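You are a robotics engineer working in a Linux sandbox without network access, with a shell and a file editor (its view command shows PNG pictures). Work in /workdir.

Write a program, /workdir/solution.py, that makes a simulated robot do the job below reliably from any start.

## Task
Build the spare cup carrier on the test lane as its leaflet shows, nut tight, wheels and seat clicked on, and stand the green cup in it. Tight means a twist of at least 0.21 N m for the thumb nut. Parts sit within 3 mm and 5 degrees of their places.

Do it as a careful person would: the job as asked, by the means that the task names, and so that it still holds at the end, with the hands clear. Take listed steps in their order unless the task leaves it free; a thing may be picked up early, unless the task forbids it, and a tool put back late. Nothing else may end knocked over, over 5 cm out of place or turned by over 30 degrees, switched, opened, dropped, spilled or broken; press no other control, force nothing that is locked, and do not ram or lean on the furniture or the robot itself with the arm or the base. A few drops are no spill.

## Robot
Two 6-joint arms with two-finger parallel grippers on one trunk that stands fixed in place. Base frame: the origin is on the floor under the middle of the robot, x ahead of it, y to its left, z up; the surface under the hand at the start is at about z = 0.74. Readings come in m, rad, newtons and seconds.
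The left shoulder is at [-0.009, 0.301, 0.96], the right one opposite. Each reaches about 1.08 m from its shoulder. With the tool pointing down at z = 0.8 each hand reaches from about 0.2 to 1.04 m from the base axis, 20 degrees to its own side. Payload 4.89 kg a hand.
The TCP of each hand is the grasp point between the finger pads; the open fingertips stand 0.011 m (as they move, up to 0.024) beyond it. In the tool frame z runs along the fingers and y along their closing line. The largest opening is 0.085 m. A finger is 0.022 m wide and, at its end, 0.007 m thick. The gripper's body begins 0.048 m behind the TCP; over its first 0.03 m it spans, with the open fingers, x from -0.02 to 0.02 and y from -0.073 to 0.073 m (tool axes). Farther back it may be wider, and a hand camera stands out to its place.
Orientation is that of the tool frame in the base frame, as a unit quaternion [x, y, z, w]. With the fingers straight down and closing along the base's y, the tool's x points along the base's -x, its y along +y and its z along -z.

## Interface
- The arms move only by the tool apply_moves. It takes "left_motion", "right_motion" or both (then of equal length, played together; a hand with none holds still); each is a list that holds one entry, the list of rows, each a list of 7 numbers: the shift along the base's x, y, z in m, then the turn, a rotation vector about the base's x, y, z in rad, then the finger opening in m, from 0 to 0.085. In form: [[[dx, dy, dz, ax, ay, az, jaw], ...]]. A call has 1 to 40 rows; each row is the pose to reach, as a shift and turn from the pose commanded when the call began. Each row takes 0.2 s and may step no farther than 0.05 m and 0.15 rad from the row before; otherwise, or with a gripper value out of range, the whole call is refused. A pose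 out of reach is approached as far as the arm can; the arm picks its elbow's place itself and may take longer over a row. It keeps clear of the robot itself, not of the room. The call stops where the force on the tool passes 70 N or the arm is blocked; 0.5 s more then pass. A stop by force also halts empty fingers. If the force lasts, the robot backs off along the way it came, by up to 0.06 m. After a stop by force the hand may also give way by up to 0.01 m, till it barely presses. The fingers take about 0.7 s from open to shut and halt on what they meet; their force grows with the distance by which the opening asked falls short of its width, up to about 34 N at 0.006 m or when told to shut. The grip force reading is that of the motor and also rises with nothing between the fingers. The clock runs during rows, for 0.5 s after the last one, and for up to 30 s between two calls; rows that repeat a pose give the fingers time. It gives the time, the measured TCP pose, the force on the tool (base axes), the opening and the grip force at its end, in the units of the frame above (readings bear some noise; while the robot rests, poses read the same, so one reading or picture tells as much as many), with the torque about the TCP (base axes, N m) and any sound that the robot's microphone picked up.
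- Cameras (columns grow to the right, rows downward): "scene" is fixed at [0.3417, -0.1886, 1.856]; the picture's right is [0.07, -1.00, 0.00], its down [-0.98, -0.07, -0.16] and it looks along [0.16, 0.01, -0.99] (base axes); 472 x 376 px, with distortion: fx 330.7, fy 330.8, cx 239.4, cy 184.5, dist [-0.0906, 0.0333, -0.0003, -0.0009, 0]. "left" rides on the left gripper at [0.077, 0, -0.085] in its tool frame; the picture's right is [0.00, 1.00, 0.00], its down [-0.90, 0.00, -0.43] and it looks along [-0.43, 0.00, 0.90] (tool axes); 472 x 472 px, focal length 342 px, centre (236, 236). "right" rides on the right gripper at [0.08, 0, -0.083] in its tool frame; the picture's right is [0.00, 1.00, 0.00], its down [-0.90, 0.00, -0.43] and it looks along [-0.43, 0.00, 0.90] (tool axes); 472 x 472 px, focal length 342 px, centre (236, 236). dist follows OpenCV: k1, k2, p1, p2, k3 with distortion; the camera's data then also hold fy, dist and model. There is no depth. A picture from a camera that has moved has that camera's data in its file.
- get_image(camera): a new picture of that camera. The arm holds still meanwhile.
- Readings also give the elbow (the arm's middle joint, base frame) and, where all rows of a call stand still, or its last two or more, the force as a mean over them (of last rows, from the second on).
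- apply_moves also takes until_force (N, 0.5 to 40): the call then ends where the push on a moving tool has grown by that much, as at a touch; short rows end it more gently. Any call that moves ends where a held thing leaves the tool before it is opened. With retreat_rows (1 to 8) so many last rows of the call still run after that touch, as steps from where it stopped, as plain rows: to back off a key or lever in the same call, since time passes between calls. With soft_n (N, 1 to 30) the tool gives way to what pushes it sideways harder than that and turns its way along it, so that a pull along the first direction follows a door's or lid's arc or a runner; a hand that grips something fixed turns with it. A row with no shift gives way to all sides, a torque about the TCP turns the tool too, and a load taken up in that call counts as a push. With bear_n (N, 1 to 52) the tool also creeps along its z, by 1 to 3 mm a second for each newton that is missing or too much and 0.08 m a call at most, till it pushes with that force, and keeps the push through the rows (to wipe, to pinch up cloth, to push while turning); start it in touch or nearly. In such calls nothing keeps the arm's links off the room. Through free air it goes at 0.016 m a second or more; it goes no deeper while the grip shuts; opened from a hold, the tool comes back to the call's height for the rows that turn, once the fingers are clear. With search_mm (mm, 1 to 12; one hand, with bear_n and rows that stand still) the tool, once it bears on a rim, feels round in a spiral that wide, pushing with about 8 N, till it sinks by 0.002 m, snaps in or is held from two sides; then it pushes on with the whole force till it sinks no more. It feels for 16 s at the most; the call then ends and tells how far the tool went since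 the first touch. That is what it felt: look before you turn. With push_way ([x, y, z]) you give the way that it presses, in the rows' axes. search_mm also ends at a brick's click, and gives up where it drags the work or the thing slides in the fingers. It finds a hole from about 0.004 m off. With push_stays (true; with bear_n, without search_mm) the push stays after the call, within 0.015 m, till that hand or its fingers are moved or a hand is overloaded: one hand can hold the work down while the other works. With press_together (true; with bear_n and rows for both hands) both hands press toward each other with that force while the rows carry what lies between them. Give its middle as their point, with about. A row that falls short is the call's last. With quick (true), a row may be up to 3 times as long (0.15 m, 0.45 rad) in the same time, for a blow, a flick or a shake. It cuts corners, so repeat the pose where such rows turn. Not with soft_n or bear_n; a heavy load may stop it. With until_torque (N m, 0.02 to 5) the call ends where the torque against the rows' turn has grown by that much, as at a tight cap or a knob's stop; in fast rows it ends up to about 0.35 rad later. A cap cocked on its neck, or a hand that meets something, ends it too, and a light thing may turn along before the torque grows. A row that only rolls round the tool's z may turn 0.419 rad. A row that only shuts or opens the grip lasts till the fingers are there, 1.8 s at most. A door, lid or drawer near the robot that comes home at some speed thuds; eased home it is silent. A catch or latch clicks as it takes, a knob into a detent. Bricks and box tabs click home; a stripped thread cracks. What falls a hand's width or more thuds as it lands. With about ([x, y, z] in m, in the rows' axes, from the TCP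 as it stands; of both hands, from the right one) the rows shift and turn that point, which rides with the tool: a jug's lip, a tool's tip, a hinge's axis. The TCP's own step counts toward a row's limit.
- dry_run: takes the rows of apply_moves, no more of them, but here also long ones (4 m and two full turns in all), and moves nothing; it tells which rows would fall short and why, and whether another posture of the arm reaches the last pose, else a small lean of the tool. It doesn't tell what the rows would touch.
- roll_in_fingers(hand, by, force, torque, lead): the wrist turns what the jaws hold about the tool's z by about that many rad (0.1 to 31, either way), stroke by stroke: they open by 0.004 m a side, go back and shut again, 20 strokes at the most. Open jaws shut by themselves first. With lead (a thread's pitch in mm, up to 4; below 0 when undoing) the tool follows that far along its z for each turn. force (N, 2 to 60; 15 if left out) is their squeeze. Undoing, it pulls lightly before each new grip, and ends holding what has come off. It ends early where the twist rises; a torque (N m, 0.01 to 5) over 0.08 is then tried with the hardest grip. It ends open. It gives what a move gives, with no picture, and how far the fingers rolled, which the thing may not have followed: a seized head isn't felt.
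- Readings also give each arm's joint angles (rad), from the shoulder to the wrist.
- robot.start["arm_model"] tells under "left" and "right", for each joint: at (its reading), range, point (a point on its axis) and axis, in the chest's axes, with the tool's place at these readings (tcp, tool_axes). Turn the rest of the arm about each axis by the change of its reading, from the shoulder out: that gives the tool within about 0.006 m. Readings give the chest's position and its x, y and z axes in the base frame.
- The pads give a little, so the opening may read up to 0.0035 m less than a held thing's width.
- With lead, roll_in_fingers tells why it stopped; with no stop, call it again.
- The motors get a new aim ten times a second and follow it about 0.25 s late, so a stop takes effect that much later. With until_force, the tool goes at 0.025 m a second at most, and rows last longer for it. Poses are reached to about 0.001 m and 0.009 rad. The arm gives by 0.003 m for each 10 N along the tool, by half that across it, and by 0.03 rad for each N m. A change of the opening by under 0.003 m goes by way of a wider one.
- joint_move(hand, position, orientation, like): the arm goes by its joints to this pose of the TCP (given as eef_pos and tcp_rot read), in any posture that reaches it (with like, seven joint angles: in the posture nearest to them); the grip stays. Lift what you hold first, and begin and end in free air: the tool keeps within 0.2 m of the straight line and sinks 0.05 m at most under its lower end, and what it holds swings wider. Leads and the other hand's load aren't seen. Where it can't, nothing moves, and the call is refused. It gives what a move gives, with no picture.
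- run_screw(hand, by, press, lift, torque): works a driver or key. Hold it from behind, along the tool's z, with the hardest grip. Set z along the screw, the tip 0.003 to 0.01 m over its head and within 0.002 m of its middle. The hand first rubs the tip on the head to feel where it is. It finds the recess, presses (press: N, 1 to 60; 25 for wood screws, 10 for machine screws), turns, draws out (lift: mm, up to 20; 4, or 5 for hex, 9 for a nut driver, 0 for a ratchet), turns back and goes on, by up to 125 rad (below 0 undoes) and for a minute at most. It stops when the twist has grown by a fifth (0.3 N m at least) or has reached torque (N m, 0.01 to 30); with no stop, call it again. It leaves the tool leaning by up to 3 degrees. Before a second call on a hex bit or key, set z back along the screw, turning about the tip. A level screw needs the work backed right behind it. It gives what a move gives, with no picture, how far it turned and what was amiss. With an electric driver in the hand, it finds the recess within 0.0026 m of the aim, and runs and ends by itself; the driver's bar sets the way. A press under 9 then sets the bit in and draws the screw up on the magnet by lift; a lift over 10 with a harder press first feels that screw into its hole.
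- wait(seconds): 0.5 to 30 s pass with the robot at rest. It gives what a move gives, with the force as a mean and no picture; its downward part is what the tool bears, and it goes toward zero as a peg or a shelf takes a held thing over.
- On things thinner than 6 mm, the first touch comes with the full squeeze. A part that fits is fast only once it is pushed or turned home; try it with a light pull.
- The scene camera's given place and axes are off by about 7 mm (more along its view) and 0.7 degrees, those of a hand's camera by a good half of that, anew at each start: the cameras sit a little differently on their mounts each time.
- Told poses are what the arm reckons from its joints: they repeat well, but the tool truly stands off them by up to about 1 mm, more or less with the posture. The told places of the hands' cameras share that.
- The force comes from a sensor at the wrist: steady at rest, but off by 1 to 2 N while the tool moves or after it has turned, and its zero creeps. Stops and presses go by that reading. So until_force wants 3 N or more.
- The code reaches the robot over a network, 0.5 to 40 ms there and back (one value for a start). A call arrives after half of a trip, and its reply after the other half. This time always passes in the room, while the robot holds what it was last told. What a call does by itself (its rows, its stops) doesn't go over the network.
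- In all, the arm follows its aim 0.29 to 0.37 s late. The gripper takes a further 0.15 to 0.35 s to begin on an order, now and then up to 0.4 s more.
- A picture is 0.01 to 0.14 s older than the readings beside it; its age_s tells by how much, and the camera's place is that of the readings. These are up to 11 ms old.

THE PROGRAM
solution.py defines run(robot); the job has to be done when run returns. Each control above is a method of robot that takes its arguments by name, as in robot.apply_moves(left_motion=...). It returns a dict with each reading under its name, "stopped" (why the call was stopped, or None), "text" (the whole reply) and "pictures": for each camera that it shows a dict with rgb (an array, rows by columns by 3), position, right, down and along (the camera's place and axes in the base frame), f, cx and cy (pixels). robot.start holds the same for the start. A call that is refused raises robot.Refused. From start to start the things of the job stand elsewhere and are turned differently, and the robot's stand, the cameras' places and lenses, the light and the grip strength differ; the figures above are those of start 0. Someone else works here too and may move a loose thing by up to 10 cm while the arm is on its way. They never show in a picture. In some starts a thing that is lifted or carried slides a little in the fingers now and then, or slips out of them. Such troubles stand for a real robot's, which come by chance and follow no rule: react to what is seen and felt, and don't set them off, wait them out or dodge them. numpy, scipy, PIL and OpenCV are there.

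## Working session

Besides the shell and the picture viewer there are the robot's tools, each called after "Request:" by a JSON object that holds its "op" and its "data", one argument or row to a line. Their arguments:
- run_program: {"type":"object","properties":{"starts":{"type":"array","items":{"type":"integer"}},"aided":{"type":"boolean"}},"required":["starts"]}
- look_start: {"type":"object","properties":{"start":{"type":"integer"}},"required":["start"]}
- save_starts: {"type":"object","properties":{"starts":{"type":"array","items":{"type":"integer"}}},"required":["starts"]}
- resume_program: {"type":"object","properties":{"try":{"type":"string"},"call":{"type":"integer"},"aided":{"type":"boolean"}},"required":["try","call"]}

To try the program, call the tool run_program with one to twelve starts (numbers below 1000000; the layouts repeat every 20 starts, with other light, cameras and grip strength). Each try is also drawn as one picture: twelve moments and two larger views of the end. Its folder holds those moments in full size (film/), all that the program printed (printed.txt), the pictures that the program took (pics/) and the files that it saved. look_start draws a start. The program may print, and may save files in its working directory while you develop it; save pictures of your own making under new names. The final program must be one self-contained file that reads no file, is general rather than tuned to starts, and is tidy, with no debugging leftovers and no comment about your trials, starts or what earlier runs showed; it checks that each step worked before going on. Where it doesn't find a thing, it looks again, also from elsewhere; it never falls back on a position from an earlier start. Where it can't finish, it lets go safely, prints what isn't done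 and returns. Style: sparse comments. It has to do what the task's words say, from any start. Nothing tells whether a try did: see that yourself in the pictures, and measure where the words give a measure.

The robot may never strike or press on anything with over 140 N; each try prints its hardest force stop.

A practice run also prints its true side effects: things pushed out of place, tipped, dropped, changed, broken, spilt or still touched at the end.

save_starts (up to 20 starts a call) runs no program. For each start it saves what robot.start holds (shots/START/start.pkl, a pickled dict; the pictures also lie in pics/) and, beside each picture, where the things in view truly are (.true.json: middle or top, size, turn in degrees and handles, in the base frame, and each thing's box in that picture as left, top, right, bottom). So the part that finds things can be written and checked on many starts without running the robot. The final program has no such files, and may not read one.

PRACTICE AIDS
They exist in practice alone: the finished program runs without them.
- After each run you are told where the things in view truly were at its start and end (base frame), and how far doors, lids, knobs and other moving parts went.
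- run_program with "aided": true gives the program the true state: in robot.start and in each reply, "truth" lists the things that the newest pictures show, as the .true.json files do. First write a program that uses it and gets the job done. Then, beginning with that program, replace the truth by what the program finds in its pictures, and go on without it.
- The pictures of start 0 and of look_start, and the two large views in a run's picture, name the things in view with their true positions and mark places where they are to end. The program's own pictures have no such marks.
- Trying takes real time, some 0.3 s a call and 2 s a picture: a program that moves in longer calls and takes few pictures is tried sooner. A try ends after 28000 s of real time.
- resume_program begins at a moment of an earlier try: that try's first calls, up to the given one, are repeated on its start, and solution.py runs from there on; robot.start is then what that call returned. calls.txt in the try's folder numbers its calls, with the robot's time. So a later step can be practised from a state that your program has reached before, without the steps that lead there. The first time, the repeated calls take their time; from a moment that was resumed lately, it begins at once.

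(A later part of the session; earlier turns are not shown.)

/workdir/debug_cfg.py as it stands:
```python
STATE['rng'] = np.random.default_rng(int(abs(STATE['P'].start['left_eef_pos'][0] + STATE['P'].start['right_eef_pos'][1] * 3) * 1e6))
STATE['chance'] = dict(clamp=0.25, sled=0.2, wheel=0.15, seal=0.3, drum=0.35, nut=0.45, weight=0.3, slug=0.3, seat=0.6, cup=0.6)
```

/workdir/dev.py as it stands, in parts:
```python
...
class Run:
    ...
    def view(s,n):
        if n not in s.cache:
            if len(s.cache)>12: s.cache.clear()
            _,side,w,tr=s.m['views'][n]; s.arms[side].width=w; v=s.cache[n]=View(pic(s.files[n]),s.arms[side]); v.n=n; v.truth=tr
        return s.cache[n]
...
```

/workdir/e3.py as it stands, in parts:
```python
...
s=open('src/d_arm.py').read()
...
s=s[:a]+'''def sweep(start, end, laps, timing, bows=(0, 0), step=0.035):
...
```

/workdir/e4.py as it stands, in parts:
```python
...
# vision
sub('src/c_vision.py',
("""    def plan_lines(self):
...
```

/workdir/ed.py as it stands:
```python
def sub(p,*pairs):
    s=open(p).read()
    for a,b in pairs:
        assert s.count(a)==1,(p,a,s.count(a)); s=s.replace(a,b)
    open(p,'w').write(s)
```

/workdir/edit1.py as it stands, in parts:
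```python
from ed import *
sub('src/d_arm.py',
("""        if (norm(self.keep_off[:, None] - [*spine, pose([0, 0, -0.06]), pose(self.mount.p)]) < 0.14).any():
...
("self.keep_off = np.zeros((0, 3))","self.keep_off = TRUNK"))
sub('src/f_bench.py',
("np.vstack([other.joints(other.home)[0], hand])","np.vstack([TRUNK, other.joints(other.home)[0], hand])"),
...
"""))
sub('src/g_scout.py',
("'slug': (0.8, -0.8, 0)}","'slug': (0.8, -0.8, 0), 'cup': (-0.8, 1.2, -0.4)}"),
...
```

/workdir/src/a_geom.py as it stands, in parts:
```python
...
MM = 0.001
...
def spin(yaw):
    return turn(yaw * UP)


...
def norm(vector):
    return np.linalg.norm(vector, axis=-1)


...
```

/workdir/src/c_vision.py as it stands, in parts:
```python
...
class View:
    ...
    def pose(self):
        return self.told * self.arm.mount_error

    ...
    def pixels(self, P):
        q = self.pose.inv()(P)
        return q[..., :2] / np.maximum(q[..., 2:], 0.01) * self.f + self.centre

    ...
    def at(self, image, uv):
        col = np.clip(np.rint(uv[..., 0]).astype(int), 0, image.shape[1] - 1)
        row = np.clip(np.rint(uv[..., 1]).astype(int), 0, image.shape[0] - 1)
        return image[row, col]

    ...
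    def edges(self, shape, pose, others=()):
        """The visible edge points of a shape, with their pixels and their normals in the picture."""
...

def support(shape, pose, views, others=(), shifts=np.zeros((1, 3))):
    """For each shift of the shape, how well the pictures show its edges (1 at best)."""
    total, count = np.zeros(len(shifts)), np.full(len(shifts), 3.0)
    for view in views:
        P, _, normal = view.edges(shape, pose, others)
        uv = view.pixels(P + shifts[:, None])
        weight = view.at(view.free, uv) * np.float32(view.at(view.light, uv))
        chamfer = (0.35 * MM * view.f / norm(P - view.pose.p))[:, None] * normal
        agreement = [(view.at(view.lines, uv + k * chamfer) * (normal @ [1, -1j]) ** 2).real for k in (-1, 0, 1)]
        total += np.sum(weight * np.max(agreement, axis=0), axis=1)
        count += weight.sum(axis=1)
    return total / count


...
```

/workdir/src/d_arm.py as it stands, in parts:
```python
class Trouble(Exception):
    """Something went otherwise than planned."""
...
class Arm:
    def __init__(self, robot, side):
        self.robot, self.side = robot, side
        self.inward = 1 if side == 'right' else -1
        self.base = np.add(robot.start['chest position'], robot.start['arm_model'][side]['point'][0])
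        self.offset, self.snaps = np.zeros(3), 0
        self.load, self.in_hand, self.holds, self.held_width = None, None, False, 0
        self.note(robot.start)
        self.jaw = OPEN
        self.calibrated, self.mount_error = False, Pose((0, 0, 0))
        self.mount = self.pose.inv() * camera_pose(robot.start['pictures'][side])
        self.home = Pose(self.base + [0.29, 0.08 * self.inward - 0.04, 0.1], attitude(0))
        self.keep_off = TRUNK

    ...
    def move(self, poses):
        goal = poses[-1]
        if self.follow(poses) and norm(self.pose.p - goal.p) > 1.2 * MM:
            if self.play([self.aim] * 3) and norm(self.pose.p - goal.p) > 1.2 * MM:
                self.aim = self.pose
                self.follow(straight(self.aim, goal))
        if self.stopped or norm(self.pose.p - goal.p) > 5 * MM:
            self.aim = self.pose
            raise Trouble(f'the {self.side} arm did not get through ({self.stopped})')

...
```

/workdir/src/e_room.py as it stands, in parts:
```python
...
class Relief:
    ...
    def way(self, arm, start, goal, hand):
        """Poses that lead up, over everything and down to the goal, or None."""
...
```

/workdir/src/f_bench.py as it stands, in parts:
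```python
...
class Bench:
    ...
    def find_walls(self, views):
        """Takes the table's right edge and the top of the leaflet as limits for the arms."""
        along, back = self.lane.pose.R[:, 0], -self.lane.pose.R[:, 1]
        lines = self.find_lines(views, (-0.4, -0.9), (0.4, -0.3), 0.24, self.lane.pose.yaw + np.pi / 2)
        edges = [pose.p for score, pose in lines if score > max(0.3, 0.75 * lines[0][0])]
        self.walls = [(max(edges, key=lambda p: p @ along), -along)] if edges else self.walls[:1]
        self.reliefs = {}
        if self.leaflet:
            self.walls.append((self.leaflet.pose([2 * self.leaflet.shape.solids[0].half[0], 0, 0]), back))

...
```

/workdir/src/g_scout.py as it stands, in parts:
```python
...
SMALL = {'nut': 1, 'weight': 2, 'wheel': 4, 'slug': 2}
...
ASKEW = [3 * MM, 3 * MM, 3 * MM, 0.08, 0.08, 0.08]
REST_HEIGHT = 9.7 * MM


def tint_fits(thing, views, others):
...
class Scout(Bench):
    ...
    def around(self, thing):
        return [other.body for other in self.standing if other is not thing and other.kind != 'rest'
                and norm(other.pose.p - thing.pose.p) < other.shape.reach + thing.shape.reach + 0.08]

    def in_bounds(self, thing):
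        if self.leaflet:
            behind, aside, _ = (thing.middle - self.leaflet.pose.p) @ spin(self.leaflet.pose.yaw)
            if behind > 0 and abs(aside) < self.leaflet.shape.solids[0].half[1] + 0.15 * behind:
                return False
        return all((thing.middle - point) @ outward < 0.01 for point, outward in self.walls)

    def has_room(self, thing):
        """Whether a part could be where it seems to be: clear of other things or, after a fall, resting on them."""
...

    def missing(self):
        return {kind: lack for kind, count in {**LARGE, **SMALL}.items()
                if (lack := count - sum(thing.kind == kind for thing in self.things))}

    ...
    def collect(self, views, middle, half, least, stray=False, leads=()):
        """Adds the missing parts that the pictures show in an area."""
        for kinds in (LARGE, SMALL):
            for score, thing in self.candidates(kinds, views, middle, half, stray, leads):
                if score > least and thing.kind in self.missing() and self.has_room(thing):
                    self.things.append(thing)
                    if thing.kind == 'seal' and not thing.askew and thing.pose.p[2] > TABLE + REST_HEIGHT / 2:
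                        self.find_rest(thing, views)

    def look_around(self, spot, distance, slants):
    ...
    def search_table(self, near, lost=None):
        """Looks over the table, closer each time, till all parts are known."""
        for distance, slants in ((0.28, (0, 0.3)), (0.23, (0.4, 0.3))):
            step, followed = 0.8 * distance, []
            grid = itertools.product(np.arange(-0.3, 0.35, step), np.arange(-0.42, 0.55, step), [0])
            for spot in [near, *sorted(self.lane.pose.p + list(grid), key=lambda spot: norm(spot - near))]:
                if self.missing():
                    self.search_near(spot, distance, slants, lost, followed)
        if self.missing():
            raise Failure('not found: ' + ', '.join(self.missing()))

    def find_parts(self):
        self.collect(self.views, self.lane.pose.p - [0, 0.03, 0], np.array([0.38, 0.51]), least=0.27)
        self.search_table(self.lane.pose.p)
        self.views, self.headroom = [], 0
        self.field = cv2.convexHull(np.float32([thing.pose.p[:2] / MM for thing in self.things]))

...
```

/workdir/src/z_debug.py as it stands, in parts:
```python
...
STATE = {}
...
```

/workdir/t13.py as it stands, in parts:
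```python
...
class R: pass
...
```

```bash
cd /workdir; cat src/j_build.py src/y_run.py src/z_debug.py; cat t44.py; cat s.sh
```

```text
class Step:
    """A part and its place in the frame of the thing that takes it; slack is how high it may seem when in (mm)."""

    def __init__(self, kind, holder, at, slack, clicks=False):
        self.kind, self.holder, self.clicks = kind, holder, clicks
        self.at, self.slack = np.array(at) * MM, slack * MM

    def place(self, holder):
        return Pose(holder.pose.p + spin(holder.pose.yaw) @ self.at, spin(holder.pose.yaw))

    def has_dropped_in(self, thing, goal):
        """Whether a part that left the fingers lies just where it belongs and needs nothing more."""
        aligned = thing.shape.round or abs(wrap(thing.pose.yaw - goal.yaw, np.pi)) < 0.05
        there = norm(thing.pose.p - goal.p) < 2.5 * MM and thing.pose.tilt < 0.06 and aligned
        return there and not self.clicks and self.kind != 'nut'


STEPS = [
    Step('clamp', 'lane', (0, 0, 14.4), 3.4),
    Step('sled', 'clamp', (0, 0, 10.1), 6),
    *[Step('wheel', 'sled', (x, y, 6.9), 5, clicks=True) for x, y in CORNERS],
    Step('seal', 'sled', (0, 0, 6.3), 8),
    Step('drum', 'sled', (0, 0, 11.6), 6),
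    Step('nut', 'sled', (0, 0, 29.5), 3),
    *[Step('weight', 'clamp', (33 * s, 0, 25.9), 6) for s in SIDES],
    *[Step('slug', 'drum', (0, 38 * s, 4.2), 3.4) for s in SIDES],
    Step('seat', 'drum', (0, 0, 32.7), 3.4, clicks=True),
    Step('cup', 'seat', (0, 0, 10.2), 7),
]
THREAD_LENGTH, THREAD_PITCH = 7 * MM, 1.25
NUT_TORQUES = (0.3, 0.3, 0.3, 0.27, 0.25, 0.235)  # N m, less each time that the fingers may have slipped first


class Builder(Handler):
    """Puts the carrier together."""

    def part(self, kind):
        return next(thing for thing in self.things if thing.kind == kind)

    def inspect(self, arm, thing, hover):
        views = [self.look_down_on(arm, thing, hover), self.look_from(arm, hover)]
        scores, rise = self.measure(thing, views)
        return max(scores) > 0.3, rise

    def insert(self, step, arm, goal):
        """Lowers the part into its place, feeling round for it and pushing it home where that is needed."""
        snaps = arm.snaps

        def is_in(slack):
            return arm.snaps > snaps if step.clicks else abs(arm.load_above(goal)) < slack

        for reach in (4, 6):
            self.lower(arm, goal)
            if arm.holds and not is_in(0) and arm.load_above(goal) > 0.65 * step.slack:
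                arm.press(12, search_mm=reach)
            for force in (20, 32) if step.clicks else ():
                if arm.holds and not is_in(0) and abs(arm.load_above(goal)) < step.slack:
                    arm.press(force)
            if is_in(step.slack):
                arm.load.askew = False
                return
            arm.check_grip()
            if step.kind in ('wheel', 'nut') and arm.load.has_fallen and arm.load_above(goal) < step.slack:
                raise UpsideDown(f'the {step.kind} does not take hold, so it will be turned over')
            self.lift(arm)
        raise Trouble(f'the {step.kind} does not go into its place')

    def tighten(self, arm, goal, torques):
        """Runs the held nut down its thread; tells whether it got tight and how far above its place it ended."""
        nut, in_hand = arm.load, arm.in_hand
        arm.unload()
        for torque in torques:
            arm.screw(25, THREAD_PITCH, torque=torque)
            nut.pose = arm.pose * in_hand
            if arm.stopped or nut.pose.p[2] < goal.p[2] - 3 * MM:
                break
        tight, high = 'torque asked for' in arm.stopped, nut.pose.p[2] - goal.p[2]
        nut.pose = goal.moved(max(high, 0) * UP)
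        self.clear(arm)
        return tight, high

    def screw_down(self, step, way, goal, hover):
        arm, nut = way.arm, way.thing
        for attempt in range(3):
            tight, high = self.tighten(arm, goal, NUT_TORQUES[2 * attempt:])
            if tight and high < step.slack:
                return
            nut.pose = goal.moved(THREAD_LENGTH / 2 * UP)
            seen, rise = self.inspect(arm, nut, hover.moved(0.01 * UP))
            if not seen and not tight:
                raise Misplaced(nut, 'is not on its thread')
            if attempt < 2:
                self.take_hold(Transfer(0, arm, nut, way.grasp, nut.pose.moved(seen * rise * UP), goal))
                if tight:
                    arm.screw(-2 * np.pi, THREAD_PITCH)
        raise Failure('the nut does not get tight in its place')

    def sits(self, step, arm, thing, goal, hover):
        for raised in (0.02, 0.05):
            thing.pose = goal
            seen, rise = self.inspect(arm, thing, hover.moved(raised * UP))
            if seen and abs(rise) < step.slack and norm(thing.pose.p - goal.p) < 3.5 * MM:
                return True
        return False

    def straighten(self, arm, hover):
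        """Turns the carrier back in line with the lane, as the nut drags it round within its play."""
        sled, drum = self.part('sled'), self.part('drum')
        seen, _ = self.inspect(arm, sled, hover.moved(0.03 * UP))
        skew = wrap(sled.pose.yaw - self.lane.pose.yaw, np.pi)
        way = seen and abs(skew) > np.radians(1.2) and self.plan([drum], drum.pose, WALL_GRASPS)
        if way:
            arm = way.arm
            try:
                self.take_hold(way)
                arm.move([Pose(drum.pose.p, spin(-skew * k)) * arm.aim.moved(-drum.pose.p) for k in (0.3, 0.6, 1)])
            except Trouble as trouble:
                print(trouble)
            if arm.load:
                self.let_go(arm, way.grasp)
            self.clear(arm)

    def put_in(self, step, way):
        arm, thing, grasp, holder = way.arm, way.thing, way.grasp, self.part(step.holder)
        self.engage(arm)
        arm.jaw = OPEN
        hover = self.hover(way.goal * grasp.pose, [grasp.width, OPEN], grasp.pose.inv()(thing.shape.points))
        yaw = way.goal.yaw - holder.pose.yaw
        if not self.inspect(arm, holder, hover)[0]:
            raise Trouble(f'the {holder.kind} is not seen in its place')
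        goal = step.place(holder).spun(yaw)
        self.take_hold(way)
        self.lift(arm)
        if step.kind == 'nut':
            self.insert(step, arm, goal.moved(THREAD_LENGTH * UP))
            self.screw_down(step, way, goal, hover)
        else:
            self.insert(step, arm, goal)
            self.let_go(arm, grasp)
            thing.pose = goal
            if not step.clicks and not self.sits(step, arm, thing, goal, hover):
                raise Misplaced(thing, 'is not seen in its place')
        thing.fixed = True
        if step.kind == 'nut':
            self.straighten(arm, hover)

    def recover(self, way, trouble):
        """Frees the hand after a trouble and finds the part again if it is lost."""
        arm, thing = way.arm, way.thing
        lost = trouble.thing if isinstance(trouble, Misplaced) else None
        if arm.holds:
            self.put_back(way)
        if arm.holds:
            raise Failure(f'the {thing.kind} cannot be set down')
        if arm.load:
            arm.unload()
            lost, thing.has_fallen = thing, True
        elif isinstance(trouble, UpsideDown):
            thing.pose = thing.pose * thing.shape.end_for_end
        if self.active is arm:
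            self.clear(arm)
        if lost:
            self.find_again(lost)

    def choose(self, spare, goal, tried):
        """The next transfer and what to do with it; a part that lies astray comes first, as it may be in the way."""
        kind = spare[0].kind
        choices = [grasp for grasp in GRASPS[kind] if grasp.axial or kind != 'nut']
        astray = [thing for thing in spare if thing.toppled or thing.askew]
        for group in (astray, [thing for thing in spare if thing not in astray]):
            if way := self.plan([thing for thing in group if not thing.toppled], goal, choices, tried):
                return way, True
            for thing in group:
                if way := self.plan_detour(thing, goal, choices, tried):
                    return way, False
        return None, False

    def install(self, step):
        tried, doubted = [], False
        for _ in range(20):
            spare = [thing for thing in self.things if thing.kind == step.kind and not thing.fixed]
            goal = step.place(self.part(step.holder))
            for thing in spare:
                if step.has_dropped_in(thing, goal):
                    thing.fixed, thing.askew, thing.pose = True, False, Pose([*thing.pose.p[:2], goal.p[2]], goal.R)
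                    return
            way, to_goal = self.choose(spare, goal, tried)
            if way is None:
                if doubted:
                    raise Failure(f'there is no way to grip the {step.kind}')
                doubted = True
                for thing in spare:
                    self.find_again(thing)
                continue
            try:
                if to_goal:
                    self.put_in(step, way)
                else:
                    self.shift(way)
            except Trouble as trouble:
                print(trouble)
                tried.append(way.start.R @ way.grasp.pose.R)
                self.recover(way, trouble)
            if way.thing.fixed:
                return
        raise Failure(f'the {step.kind} could not be put in its place')

    def build(self, steps):
        """Does the steps in their order and strikes each off the list once it is done."""
        self.survey()
        self.find_parts()
        while steps:
            self.install(steps[0])
            steps.pop(0)

    def retire(self):
        """Sets down what a hand still holds and takes the hand out of the way."""
        arm = self.active
        if arm and arm.holds:
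            arm.feel(arm.aim.moved(-0.25 * UP), 5, step=5 * MM)
            arm.unload()
            arm.grip(min(arm.width + 6 * MM, OPEN))
        if arm:
            self.clear(arm)
            self.park(arm)


def run(robot):
    builder, steps = Builder(robot), list(STEPS)
    for phase in (lambda: builder.build(steps), builder.retire):
        try:
            phase()
        except (Trouble, Failure, robot.Refused) as problem:
            print('stopped:', problem)
    print('not done: ' + ', '.join(step.kind for step in steps) if steps else 'the carrier is built and the cup stands in it')


import pickle, time, traceback
np.set_printoptions(precision=2, suppress=True, linewidth=170)
LOG = []
STATE = {}
def log(*a):
    P = STATE.get('P'); LOG.append(f"[{P.n} p{len(VIEWS) - 1} {P.t:.0f}s] " + ' '.join(str(x) for x in a))
class Proxy:
    def __init__(s, robot):
        s.r, s.n, s.start, s.Refused = robot, 0, robot.start, robot.Refused
        s.t = 0; s.last = robot.start; s.known = []
    def __getattr__(s, name):
        def call(**kw):
            r = getattr(s.r, name)(**kw); s.n += 1; s.t = r.get('t', s.t); s.last = r
            if r.get('stopped') and 'as much as was asked' not in r['stopped'] and 'it sank' not in r['stopped']: log('   !!', name, r['stopped'])
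            for l in r['text'].split('\n'):
                if l.startswith('heard'): log('   !!', l)
            if name == 'roll_in_fingers': log('   roll', r.get('fingers rolled'), r[kw['hand'] + '_eef_pos'][2], r['stopped'])
            return r
        return call
VIEWS = []; RECS = []
_init = View.__init__
def init(s, picture, arm):
    _init(s, picture, arm); s.n = len(VIEWS); s.truth = arm.robot.last.get('truth') if arm.robot.n else None
    VIEWS.append((arm.robot.n, arm.side, s.jaw, s.truth))
    B = STATE.get('B')
    for t in s.truth or []:
        kind = NAMES.get(t['name']); c = np.array(t['centre'])
        if not kind or not B or B.views: continue
        mid = UP * t['size'][2] / 2
        bel = [(arm.pose * arm.in_hand if arm.load is th else th.pose, th) for th in B.things if th.kind == kind and all(a.load is not th for a in B.arms if a is not arm)]
        if not bel: e = (kind, 'unknown', tuple(c), t['tilt'])
        else:
            p, th = min(bel, key=lambda b: norm(b[0](mid) - c)); d = c - p(mid)
            if norm(d) < (5 if th.fixed else 3.5) * MM and abs(min(t['tilt'], 180 - t['tilt']) - np.degrees(min(p.tilt, np.pi - p.tilt))) < 3.5: continue
            e = (kind, 'held' if arm.load is th else '', tuple(c), t['tilt'])
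        if e not in SEEN: SEEN.add(e); log('   TRUTH', e[0], e[1], c * 1000, 'tilt', t['tilt'], 'off', (d / MM).round(1) if bel else '', 'in tool', (d @ arm.pose.R / MM).round(1) if e[1] == 'held' else (arm.pose.p * 1000).round())
SEEN = set()
NAMES = {'belt clamp':'clamp','carrier sled':'sled','drum seal':'seal','carrier drum':'drum','ballast weight':'weight','sensor slug':'slug','test cup':'cup','guide wheel':'wheel','thumb nut':'nut','cup seat':'seat'}
View.__init__ = init
def dpose(a, b, R=np.eye(3)): return f"d {(a.p - b.p) @ R / MM} rot {np.degrees(turn_of(a.R @ b.R.T) @ R)}"
def raw(pose): return pose.p, pose.R
def wrapm(cls, name):
    def deco(f):
        orig = getattr(cls, name)
        setattr(cls, name, lambda *a, **k: f(orig, *a, **k))
    return deco
def rec(tag, B, thing, views, pose):
    RECS.append((tag, thing.kind, [v.n for v in views], raw(pose), [(t.kind, raw(t.pose)) for t in B.standing if t is not thing]))
@wrapm(Builder, 'measure')
def _(orig, B, thing, views, *a, **k):
    before = thing.pose; r = orig(B, thing, views, *a, **k)
    log('  measure', thing.kind, np.array(r[0]), f'rise {r[1] / MM:.1f}', dpose(thing.pose, before), 'lane', B.lane.pose.inv()(thing.pose.p) / MM, '' if thing.shape.round else f'{np.degrees(wrap(thing.pose.yaw - B.lane.pose.yaw, np.pi)):.1f}')
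    rec('measure', B, thing, views, thing.pose); return r
def cand(B, r, thing): return f"{thing.kind} {r:.2f} {(thing.middle * 1000).round()} tilt {np.degrees(thing.pose.tilt):.0f} {'askew' * bool(thing.askew)} {'room' * bool(B.has_room(thing))}"
@wrapm(Builder, 'candidates')
def _(orig, B, *a, **k):
    r = orig(B, *a, **k)
    if not B.views and r: log('    candidates', '; '.join(cand(B, *c) for c in r[:4]))
    return r
@wrapm(Builder, 'find_again')
def _(orig, B, thing):
    log('FIND', thing.kind, (thing.middle * 1000).round()); t0 = time.process_time(); orig(B, thing); t = [t for t in B.things if t.kind == thing.kind][-1]
    log('FOUND', t.kind, (t.middle * 1000).round(), f'tilt {np.degrees(t.pose.tilt):.0f}', f'cpu {time.process_time() - t0:.0f}')
@wrapm(Builder, 'check_hold')
def _(orig, B, arm):
    th = arm.load; before = arm.in_hand
    try: r = orig(B, arm)
    finally: RECS.append(('hold', th.kind, [len(VIEWS) - 1], raw(arm.pose * arm.in_hand), [(th.kind, raw(arm.pose * before))]))
    log('  hold', th.kind, f'{r:.2f}', dpose(arm.in_hand, before), f'w {arm.width / MM:.1f}/{arm.held_width / MM:.1f}', true_off(arm)); return r
@wrapm(Builder, 'lower')
def _(orig, B, arm, goal):
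    STATE['goal'] = goal
    r = orig(B, arm, goal); log(f'  lower gap {arm.load_above(goal) / MM:.1f}', 'touch' if arm.stopped else 'free', true_off(arm)); return r
@wrapm(Builder, 'take_hold')
def _(orig, B, way):
    log('pick', way.thing.kind, way.arm.side, f'lean {180 - np.degrees((way.start * way.grasp.pose).tilt):.0f} cost {way.cost:.2f}', (way.thing.pose.p * 1000).round())
    return orig(B, way)
@wrapm(Builder, 'shift')
def _(orig, B, way):
    log('SHIFT', way.thing.kind, (way.goal.p * 1000).round(), f'tilt {np.degrees(way.start.tilt):.0f} -> {np.degrees(way.goal.tilt):.0f}'); return orig(B, way)
@wrapm(Builder, 'lift')
def _(orig, B, arm):
    orig(B, arm)
    if STATE.get('after_lift'): STATE['after_lift'](B, arm)
@wrapm(Builder, 'travel')
def _(orig, B, arm, goal):
    rng = STATE.get('rng')
    if not (arm.load and rng and STATE['k'] not in STATE.setdefault('dropped', set()) and norm(goal.p - arm.aim.p) > 0.06): return orig(B, arm, goal)
    STATE['dropped'].add(STATE['k'])
    poses = B.relief.low_way(arm, arm.aim, goal)
    if not poses or rng.random() > STATE['chance'].get(arm.load.kind, 0): return orig(B, arm, goal)
    arm.move(poses[:max(2, int(len(poses) * rng.uniform(0.35, 1)))])
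    big = arm.load.kind in ('sled', 'drum', 'seat')
    for _ in range(30):
        way, angle = spin(rng.uniform(0, 7))[0], rng.uniform(0, 0.3 if big else 0.9)
        up = arm.aim.moved(UP * (0.012 + angle * arm.load.shape.size)); to = up.moved([0, 0, 0], angle * way)
        if B.relief.lets_pass(arm, straight(up, to)) and min(B.relief.above(B.relief.roomy, p(np.vstack([hand_outline(OPEN, arm.load_points), hand_points(85)[1]]))) for p in straight(up, to)) > 0.004: break
    else: to = up
    arm.move(straight(arm.aim, up) + straight(up, to)); log('DROP', arm.load.kind, (arm.pose(arm.in_hand.p) * 1000).round(), f'{np.degrees(angle):.0f}')
    shake = spin(rng.uniform(0, 7))[0] * 0.012; arm.jaw = min(arm.width + 0.03, OPEN)
    arm.play([to.moved(shake * k) for k in (1, -1, 1, -1, 0)] + [to] * 2); arm.jaw = arm.width; arm.holds = False
    raise Trouble('synthetic drop')
def enc(x):
    if isinstance(x, Pose): return ('#pose', x.p, x.R)
    if isinstance(x, Thing): return ('#thing', id(x), {k: enc(v) for k, v in vars(x).items() if k != 'shape'})
    if isinstance(x, Arm): return ('#arm', id(x), {k: enc(v) for k, v in vars(x).items() if k != 'robot'})
    if isinstance(x, (list, tuple)): return ('#list', type(x), [enc(v) for v in x])
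    return x
def dec(x, robot, memo):
    if not isinstance(x, tuple): return x
    if x[0] == '#pose': return Pose(x[1], x[2])
    if x[0] == '#list': return x[1](dec(v, robot, memo) for v in x[2])
    if x[1] not in memo:
        o = memo[x[1]] = object.__new__(Thing if x[0] == '#thing' else Arm)
        vars(o).update({k: dec(v, robot, memo) for k, v in x[2].items()})
        if x[0] == '#thing': o.shape = SHAPES[o.kind]; o.has_fallen = getattr(o, 'has_fallen', False)
        else: o.robot = robot
    return memo[x[1]]
@wrapm(Builder, 'install')
def _(orig, B, step):
    k = STATE['k'] = STEPS.index(step); log('STEP', step.kind)
    if k >= STATE.get('until', 99): raise SystemExit
    pickle.dump((k, STATE['P'].n, {a: enc(v) for a, v in vars(B).items() if a not in ('robot', 'reliefs', 'views')}), open(f'state{k}.pkl', 'wb'))
    return orig(B, step)
def true_off(arm):
    th = arm.load; T = [t for t in arm.robot.last.get('truth') or [] if th and NAMES.get(t['name']) == th.kind]
    if not T: return ''
    p = (arm.pose * arm.in_hand)(UP * T[0]['size'][2] / 2); t = min(T, key=lambda t: norm(t['centre'] - p))
    return f"true {((t['centre'] - p) @ arm.pose.R / MM).round(1)} tilt {t['tilt']}"
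@wrapm(Arm, 'press')
def _(orig, arm, *a, **k):
    p, t = arm.pose, arm.robot.t; orig(arm, *a, **k)
    log('  PRESS', *a, *k.values(), 'd', (arm.pose.p - p.p) @ p.R / MM, f"gap {arm.load_above(STATE['goal']) / MM:.1f} {arm.robot.t - t:.0f}s", true_off(arm), 'F', np.array(arm.robot.last[arm.side + '_ft_force']))
@wrapm(Arm, 'play')
def _(orig, arm, poses, **k):
    r = orig(arm, poses, **k)
    if r and not k and len(poses) > 1 and norm(arm.pose.p - poses[-1].p) > 2 * MM:
        log('   short', len(poses), dpose(arm.pose, poses[-1]), (poses[-1].p * 1000).round())
    return r
_print = print
def print(*a): log('PRINT', *a); _print(*a)
_run = run
_build = Builder.build
def build(B, steps):
    STATE['B'] = B
    if 'state' not in STATE: return _build(B, steps)
    k, STATE['P'].n, state = STATE['state']; memo = {}
    vars(B).update({a: dec(v, B.robot, memo) for a, v in state.items()}); del steps[:k]
    while steps: B.install(steps[0]); steps.pop(0)
Builder.build = build
def run(robot):
    P = STATE['P'] = Proxy(robot); t0 = time.process_time()
    try:
        exec(open('/workdir/debug_cfg.py').read(), globals())
        if robot.start['t']:
            STATE['state'] = pickle.load(open(STATE['resume'], 'rb'))
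            def blank(B, robot): B.robot, B.reliefs, B.views = robot, {}, []
            Builder.__init__ = blank
        _run(P)
    except SystemExit: pass
    except Exception: log(traceback.format_exc()); _print(traceback.format_exc().split('\n')[-2])
    B = STATE.get('B')
    if B is None: return
    _print('calls', P.n, 'sim', round(P.t), 'cpu', round(time.process_time() - t0), 'MB', __import__('resource').getrusage(0).ru_maxrss // 1024)
    open('log.txt', 'w').write('\n'.join(LOG) + '\n')
    pickle.dump(dict(views=VIEWS, recs=RECS, arms={a.side: (a.mount.p, a.mount.R, a.mount_error.p, a.mount_error.R, a.offset) for a in B.arms}, lane=(B.lane.pose.p, B.lane.pose.R)), open('meta.pkl', 'wb'))
# features of accepted stray finds
from t35 import *
import re
def feats(B,th,vs):
    others=B.around(th); per=[support(th.shape,th.pose,[v],others)[0] for v in vs]
    tot=np.zeros(4);cnt=np.full(4,3.)
    ax=th.pose.R[:,2]; y0=np.arctan2(ax[1],ax[0])
    for v in vs:
        P,uv,n=v.edges(th.shape,th.pose,others)
        w=v.at(v.free,uv)*np.float32(v.at(v.light,uv)); ch=(0.35*MM*v.f/norm(P-v.pose.p))[:,None]*n
        a=np.max([(v.at(v.lines,uv+k*ch)*(n@[1,-1j])**2).real for k in (-1,0,1)],axis=0)
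        for j in range(4):
            d=v.pixels(P+1e-4*spin(y0+j*np.pi/4)[:,0])-uv; d/=norm(d)[:,None]; ww=w*(1-np.sum(d*n,1)**2)**4
            tot[j]+=ww@a; cnt[j]+=ww.sum()
    return np.array(per),tot/cnt
def job(a):
    run,k,kind,p,pos=a; B=load(run,k); R=Run('runs/'+run); vs=[R.view(n) for n in range(p-2,p+1)]
    T=[t for v in vs for t in v.truth or [] if NAMES.get(t['name'])==kind and norm(np.array(t['centre'])-pos)<0.008]
    lost=[t for t in B.things if t.kind==kind and not t.fixed]
    for t in lost: B.things.remove(t)
    B.headroom=0.02
    for v in vs: v.discount([t.body for t in B.standing],B.leaflet.points)
    r=[x for x in B.candidates({kind:1} if kind in LARGE else SMALL,vs,pos,SHAPES[kind].size+0.02,True) if x[1].kind==kind and norm(x[1].middle-pos)<0.012]
    if not r: return f'{run} {p} none'
    sc,th=r[0]; per,dirs=feats(B,th,vs)
    return f"{run[4:]} p{p} {kind} {'REAL' if T else 'fake'} {(pos*1000).round()} tilt {np.degrees(th.pose.tilt):.0f} {sc:.2f} per {per.round(2)} dirs {dirs.round(2)}"
jobs=[]
for f in sorted(glob.glob('runs/02[67]*/log.txt')+glob.glob('runs/032*/log.txt')):
    k=-1
    for l in open(f):
        if 'STEP' in l: k+=1
        m=re.match(r'\[\d+ p(\d+) .*FOUND (\w+) \[(.*?)\]',l)
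        if m and m.group(2) in SMALL and (('48' not in f) or int(m.group(1))<900 or int(m.group(1))>1390): jobs.append((f.split('/')[1],k,m.group(2),int(m.group(1)),np.array(m.group(3).split(),float)*MM))
import multiprocessing; cv2.setNumThreads(1)
with multiprocessing.Pool(2) as p:
    for l in p.imap(job,jobs): print(l,flush=True)
#!/bin/bash
python3 sum.py "$@" | sed 's/; the commanded pose is now the measured one//; s/apply_moves stopped in//' | grep -v "did not get through" | grep -v " short " | cut -c1-${W:-165}
```

```bash
cd /workdir; grep -h '!! apply_moves' runs/0[23]*/log.txt | sed 's/^\[[^]]*\]//; s/[0-9.]\+/N/g' | sort | uniq -c | sort -rn | head -20; cat ed.py; cat t13.py; cat t35.py
```

```text
     19     !! apply_moves stopped in row N (left hand): the force on the tool passed its limit at N N (the readings are from after the stop); the commanded pose is now the measured one
     17     !! apply_moves stopped in row N (right hand): the held thing left the tool; the commanded pose is now the measured one
      2     !! apply_moves stopped in row N (left hand): the held thing left the tool; the commanded pose is now the measured one
def sub(p,*pairs):
    s=open(p).read()
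    for a,b in pairs:
        assert s.count(a)==1,(p,a,s.count(a)); s=s.replace(a,b)
    open(p,'w').write(s)
from dev import *
lanes=pickle.load(open('lanes.pkl','rb'))
class R: pass
def alltruth(i):
    T=[]
    for f in glob.glob(f'shots/{i}/pics/*.true.json'):
        for t in json.load(open(f))['things']:
            if not any(u['name']==t['name'] and norm(np.subtract(u['centre'],t['centre']))<0.003 for u in T): T.append(t)
    return T
def setup(i):
    r=R(); r.start=shot(i); B=Builder(r); B.find_lane(); p=B.lane.pose.p
    B.lane.pose=Pose([0.582+0.05*round((p[0]-0.582)/0.05),-0.09+0.05*round((p[1]+0.09)/0.05),TABLE],spin(np.pi/2)); p=B.lane.pose.p
    B.leaflet=Thing('leaflet',Pose(p+[0.22,0,0],turn([0,-np.pi/3,0])))
    B.walls=[(p+[0,-0.498,0],np.array([0,-1.,0])),(p+[0.375,0,0],np.array([1.,0,0]))]
    for t in alltruth(i):
        if t['name'] in NAMES: B.things.append(Thing(NAMES[t['name']],true_pose(t)))
        if t['name']=='seal rest': B.things.append(Thing('rest',true_pose(t)))
    B.headroom=0; B.field=cv2.convexHull(np.float32([thing.pose.p[:2] / MM for thing in B.things]))
    return B
def dry(B):
    out=[]
    def desc(w): return f'{w.arm.side[0]}{180-np.degrees((w.start*w.grasp.pose).tilt):.0f}/{w.cost:.1f}'
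    def put_in(step,way):
        if way.cost>0.7 or step.kind=='seal': out.append(f'{step.kind}:{desc(way)}')
        way.thing.pose=way.goal; way.thing.fixed=True; B.active=way.arm
    def shift(way): out.append(f'SHIFT-{way.thing.kind}:{desc(way)}'); way.thing.pose=way.goal; B.active=way.arm
    B.put_in,B.shift=put_in,shift
    for step in STEPS:
        try:
            if not any(t.kind==step.kind and not t.fixed for t in B.things): raise Trouble('unseen')
            t0=time.time(); B.install(step)
            if time.time()-t0>8: out.append(f'({time.time()-t0:.0f}s)')
        except Trouble as t:
            c=[t for t in B.things if t.kind==step.kind and not t.fixed]
            out.append(f'{step.kind}:NONE{(c[0].pose.p-B.lane.pose.p)[:2].round(3)}' if c else step.kind+'?')
            if c: B.things.remove(c[0])
            th=Thing(step.kind,step.place(B.part(step.holder))); th.fixed=True; B.things.append(th)
    return ' '.join(out)
def one(i):
    B=setup(i); t0=time.time(); return f'{i} {B.lane.pose.p[:2]} {dry(B)} {round(time.time()-t0)}s'
if __name__=='__main__':
    cv2.setNumThreads(1)
    with multiprocessing.Pool() as p:
        for l in p.imap(one,list(map(int,sys.argv[1:])) or range(20)): print(l,flush=True)
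# t35.py run:state:kind:views[:half]  -- offline stray search
from dev import *
src=open('/workdir/src/z_debug.py').read()
exec(src[src.index('def enc'):src.index("@wrapm(Builder, 'install')")])
def load(run,k):
    k,n,state=pickle.load(open(f'/workdir/runs/{run}/state{k}.pkl','rb')); memo={}
    B=object.__new__(Builder); B.robot=None; B.reliefs={}; B.views=[]
    vars(B).update({a:dec(v,None,memo) for a,v in state.items()}); return B
def case(a,show=False):
    run,k,kind,ns,*h=a.split(':'); B=load(run,int(k)); R=Run('runs/'+run); vs=[R.view(int(n)) for n in ns.split(',')]
    T=[t for v in vs for t in v.truth or [] if NAMES.get(t['name'])==kind]
    loose=[t for t in B.things if t.kind==kind and not t.fixed]
    lost=max(loose,key=lambda th:min([norm(th.middle-t['centre']) for t in T],default=0)) if len(h)<2 else loose[int(h[1])]
    B.things.remove(lost); B.headroom=lost.shape.high
    T=[t for t in T if all(norm(o.middle-t['centre'])>0.01 for o in B.things if o.kind==kind)]
    for v in vs: v.discount([t.body for t in B.standing],B.leaflet.points)
    v=vs[0]; ray=v.pose.R@[0,-0.12,0.993]; spot=v.pose.p+ray*(TABLE-v.pose.p[2])/ray[2]
    half=float(h[0]) if h else 0.2
    if half<0.2 and T: spot=np.array(T[0]['centre'])
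    t0=time.process_time(); r=B.candidates(LARGE if kind in LARGE else SMALL,vs,spot,half,True)
    out=f"{a} cpu {time.process_time()-t0:.0f} truth {[((np.array(t['centre'])*1000).round().tolist(),t['tilt']) for t in T[:1]]}"
    for sc,t in r[:6]: out+=f"\n   {sc:.2f} {(t.middle*1000).round()} tilt {np.degrees(t.pose.tilt):.0f} {'askew'*t.askew} {'room'*bool(B.has_room(t))}"
    if show: sheet([draw(v,[r[0][1].body]) for v in vs],len(vs))
    return out
if __name__=='__main__':
    cv2.setNumThreads(1)
    if len(sys.argv)==2: print(case(sys.argv[1],True))
    else:
      with multiprocessing.Pool(2) as p:
        for l in p.imap(case,sys.argv[1:]): print(l,flush=True)
```

View /workdir/start0/pics/000_scene.png

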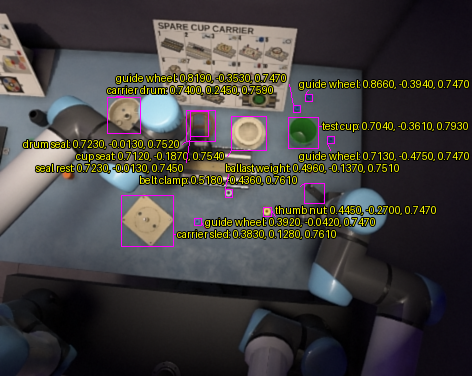

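```bash
cd /workdir; cp -r src src_032; cat > edit3.py <<'EOF'
from ed import *
sub('src/c_vision.py',
('''def support(shape, pose, views, others=(), shifts=np.zeros((1, 3))):
    """For each shift of the shape, how well the pictures show its edges (1 at best)."""
''','''def support(shape, pose, views, others=(), shifts=np.zeros((1, 3)), way=None):
    """For each shift of the shape, how well the pictures show its edges (1 at best), or those that run one way."""
'''),
('''        P, _, normal = view.edges(shape, pose, others)
        uv = view.pixels(P + shifts[:, None])
        weight = view.at(view.free, uv) * np.float32(view.at(view.light, uv))
''','''        P, unshifted, normal = view.edges(shape, pose, others)
        uv = view.pixels(P + shifts[:, None])
        weight = view.at(view.free, uv) * np.float32(view.at(view.light, uv))
        if way is not None:
            run = view.pixels(P + 1e-4 * way) - unshifted
            weight = weight * (1 - (np.sum(run * normal, axis=1) / norm(run)) ** 2) ** 4
'''))
sub('src/g_scout.py',
('''REST_HEIGHT = 9.7 * MM
''','''REST_HEIGHT = 9.7 * MM
AREA_MIDDLE, AREA_HALF = np.array([0, -0.03, 0]), np.array([0.38, 0.51])  # this job's part of the table, from the lane
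'''),
('''        return all((thing.middle - point) @ outward < 0.01 for point, outward in self.walls)
''','''        within = (np.abs(thing.middle - self.lane.pose.p - AREA_MIDDLE)[:2] < AREA_HALF).all()
        return within and all((thing.middle - point) @ outward < 0.01 for point, outward in self.walls)
'''),
('''    def missing(self):''','''    def shows_all_round(self, thing, views):
        """Whether a part's edges show in every direction; lines and print can pass for it in some of them only."""
        yaw, others = np.arctan2(*thing.pose.R[1::-1, 2]), self.around(thing)
        ways = [spin(yaw + k * np.pi / 4)[:, 0] for k in range(4)]
        return min(support(thing.shape, thing.pose, views, others, way=way)[0] for way in ways) > 0.22

    def missing(self):'''),
('''                if score > least and thing.kind in self.missing() and self.has_room(thing):
                    self.things.append(thing)
''','''                if score > least and thing.kind in self.missing() and self.has_room(thing):
                    if stray and kinds is SMALL and not self.shows_all_round(thing, views):
                        continue
                    self.things.append(thing)
'''),
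('''np.arange(-0.42, 0.55, step)''','''np.arange(-0.42, 0.5, step)'''),
('''self.collect(self.views, self.lane.pose.p - [0, 0.03, 0], np.array([0.38, 0.51]), least=0.27)''',
 '''self.collect(self.views, self.lane.pose.p + AREA_MIDDLE, AREA_HALF, least=0.27)'''))
sub('src/f_bench.py',
('''        """Takes the table's right edge and the top of the leaflet as limits for the arms."""
''','''        """Takes the table's right edge, the top of the leaflet and the next job's corner as limits for the arms."""
'''),
('''        self.walls = [(max(edges, key=lambda p: p @ along), -along)] if edges else self.walls[:1]
        self.reliefs = {}
''','''        right = [(max(edges, key=lambda p: p @ along), -along)] if edges else self.walls[1:2]
        self.walls = [(self.lane.pose.p + 0.2 * back + 0.57 * along, 0.35 * back + 0.94 * along), *right]
        self.reliefs = {}
'''))
sub('src/d_arm.py',
('''        self.offset, self.snaps = np.zeros(3), 0
''','''        self.offset, self.snaps, self.knocks = np.zeros(3), 0, 0
'''),
('''            self.aim = self.pose
            raise Trouble(f'the {self.side} arm did not get through ({self.stopped})')
''','''            self.aim = self.pose
            self.knocks += 'passed its limit' in self.stopped
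            kind = Failure if self.knocks > 1 else Trouble
            raise kind(f'the {self.side} arm did not get through ({self.stopped})')
'''))
sub('src/z_debug.py',
('''            r = getattr(s.r, name)(**kw); s.n += 1;''','''            if s.n > STATE.get('cap', 1100): raise SystemExit
            r = getattr(s.r, name)(**kw); s.n += 1;'''))
sub('t13.py',("B.walls=[(p+[0,-0.498,0]","B.walls=[(p+[0.2,0.57,0],np.array([0.35,0.94,0])),(p+[0,-0.498,0]"))
EOF
python3 edit3.py; : > debug_cfg.py; ./build.sh; grep -n "walls" src/*.py; OMP_NUM_THREADS=1 timeout 560 python3 t13.py
```

```text
2133 solution.py
src/e_room.py:41:    def __init__(self, things, walls, leaflet, headroom):
src/e_room.py:49:        for point, outward in walls:
src/f_bench.py:34:        self.things, self.walls = [], []
src/f_bench.py:53:        relief = self.reliefs.pop(state, None) or Relief(things, self.walls, self.leaflet, self.headroom)
src/f_bench.py:136:    def find_walls(self, views):
src/f_bench.py:141:        right = [(max(edges, key=lambda p: p @ along), -along)] if edges else self.walls[1:2]
src/f_bench.py:142:        self.walls = [(self.lane.pose.p + 0.2 * back + 0.57 * along, 0.35 * back + 0.94 * along), *right]
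src/f_bench.py:145:            self.walls.append((self.leaflet.pose([2 * self.leaflet.shape.solids[0].half[0], 0, 0]), back))
src/f_bench.py:197:        self.find_walls(self.views[1:2])
src/f_bench.py:204:        self.find_walls(self.views)
src/g_scout.py:123:        return within and all((thing.middle - point) @ outward < 0.01 for point, outward in self.walls)
0 [ 0.582 -0.09 ] SHIFT-cup:r7/0.6 (12s) seal:r10/0.4 24s
1 [ 0.682 -0.14 ] wheel:r40/1.7 seal:r10/0.4 SHIFT-nut:r10/0.3 SHIFT-cup:r7/0.6 weight:r10/0.7 (11s) slug:r15/1.2 28s
2 [ 0.832 -0.09 ] seal:r10/0.4 SHIFT-nut:r20/0.6 slug:r0/0.7 cup:r21/1.2 16s
3 [ 0.682 -0.14 ] wheel:r30/0.9 seal:r10/0.3 slug:r30/1.7 12s
4 [ 0.582 -0.14 ] SHIFT-cup:r7/0.6 clamp:r30/2.0 wheel:r10/1.1 seal:r10/0.4 19s
5 [ 0.632 -0.09 ] seal:r10/0.4 slug:r30/1.7 13s
6 [ 0.582 -0.09 ] seal:r10/0.4 slug:r30/1.8 cup:r21/1.2 14s
7 [ 0.732 -0.09 ] seal:r10/0.3 SHIFT-nut:r30/0.9 19s
8 [ 0.732 -0.09 ] seal:r10/0.3 12s
9 [ 0.682 -0.19 ] clamp:r30/1.2 seal:r10/0.4 SHIFT-nut:l10/1.0 (8s) 22s
10 [ 0.632 -0.09 ] seal:r10/0.3 13s
11 [ 0.682 -0.09 ] wheel:r40/1.2 seal:r10/0.3 weight:r30/1.0 slug:r10/0.9 14s
12 [ 0.682 -0.09 ] seal:r10/0.4 slug:r30/1.7 14s
13 [ 0.682 -0.14 ] wheel:r30/1.1 seal:r10/0.4 slug:l0/1.5 15s
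14 [ 0.632 -0.09 ] seal:r10/0.3 SHIFT-nut:r20/0.7 slug:r40/2.2 18s
15 [ 0.632 -0.09 ] seal:l10/0.3 slug:r15/1.2 14s
16 [ 0.732 -0.09 ] wheel:r30/0.9 seal:r10/0.3 slug:r15/1.2 11s
17 [ 0.732 -0.09 ] seal:r10/0.4 slug:r10/1.0 14s
18 [ 0.632 -0.09 ] clamp:r30/1.2 seal:r10/0.4 slug:r0/0.7 slug:r0/0.8 14s
19 [ 0.632 -0.14 ] wheel:r20/0.8 seal:r10/0.3 13s
```

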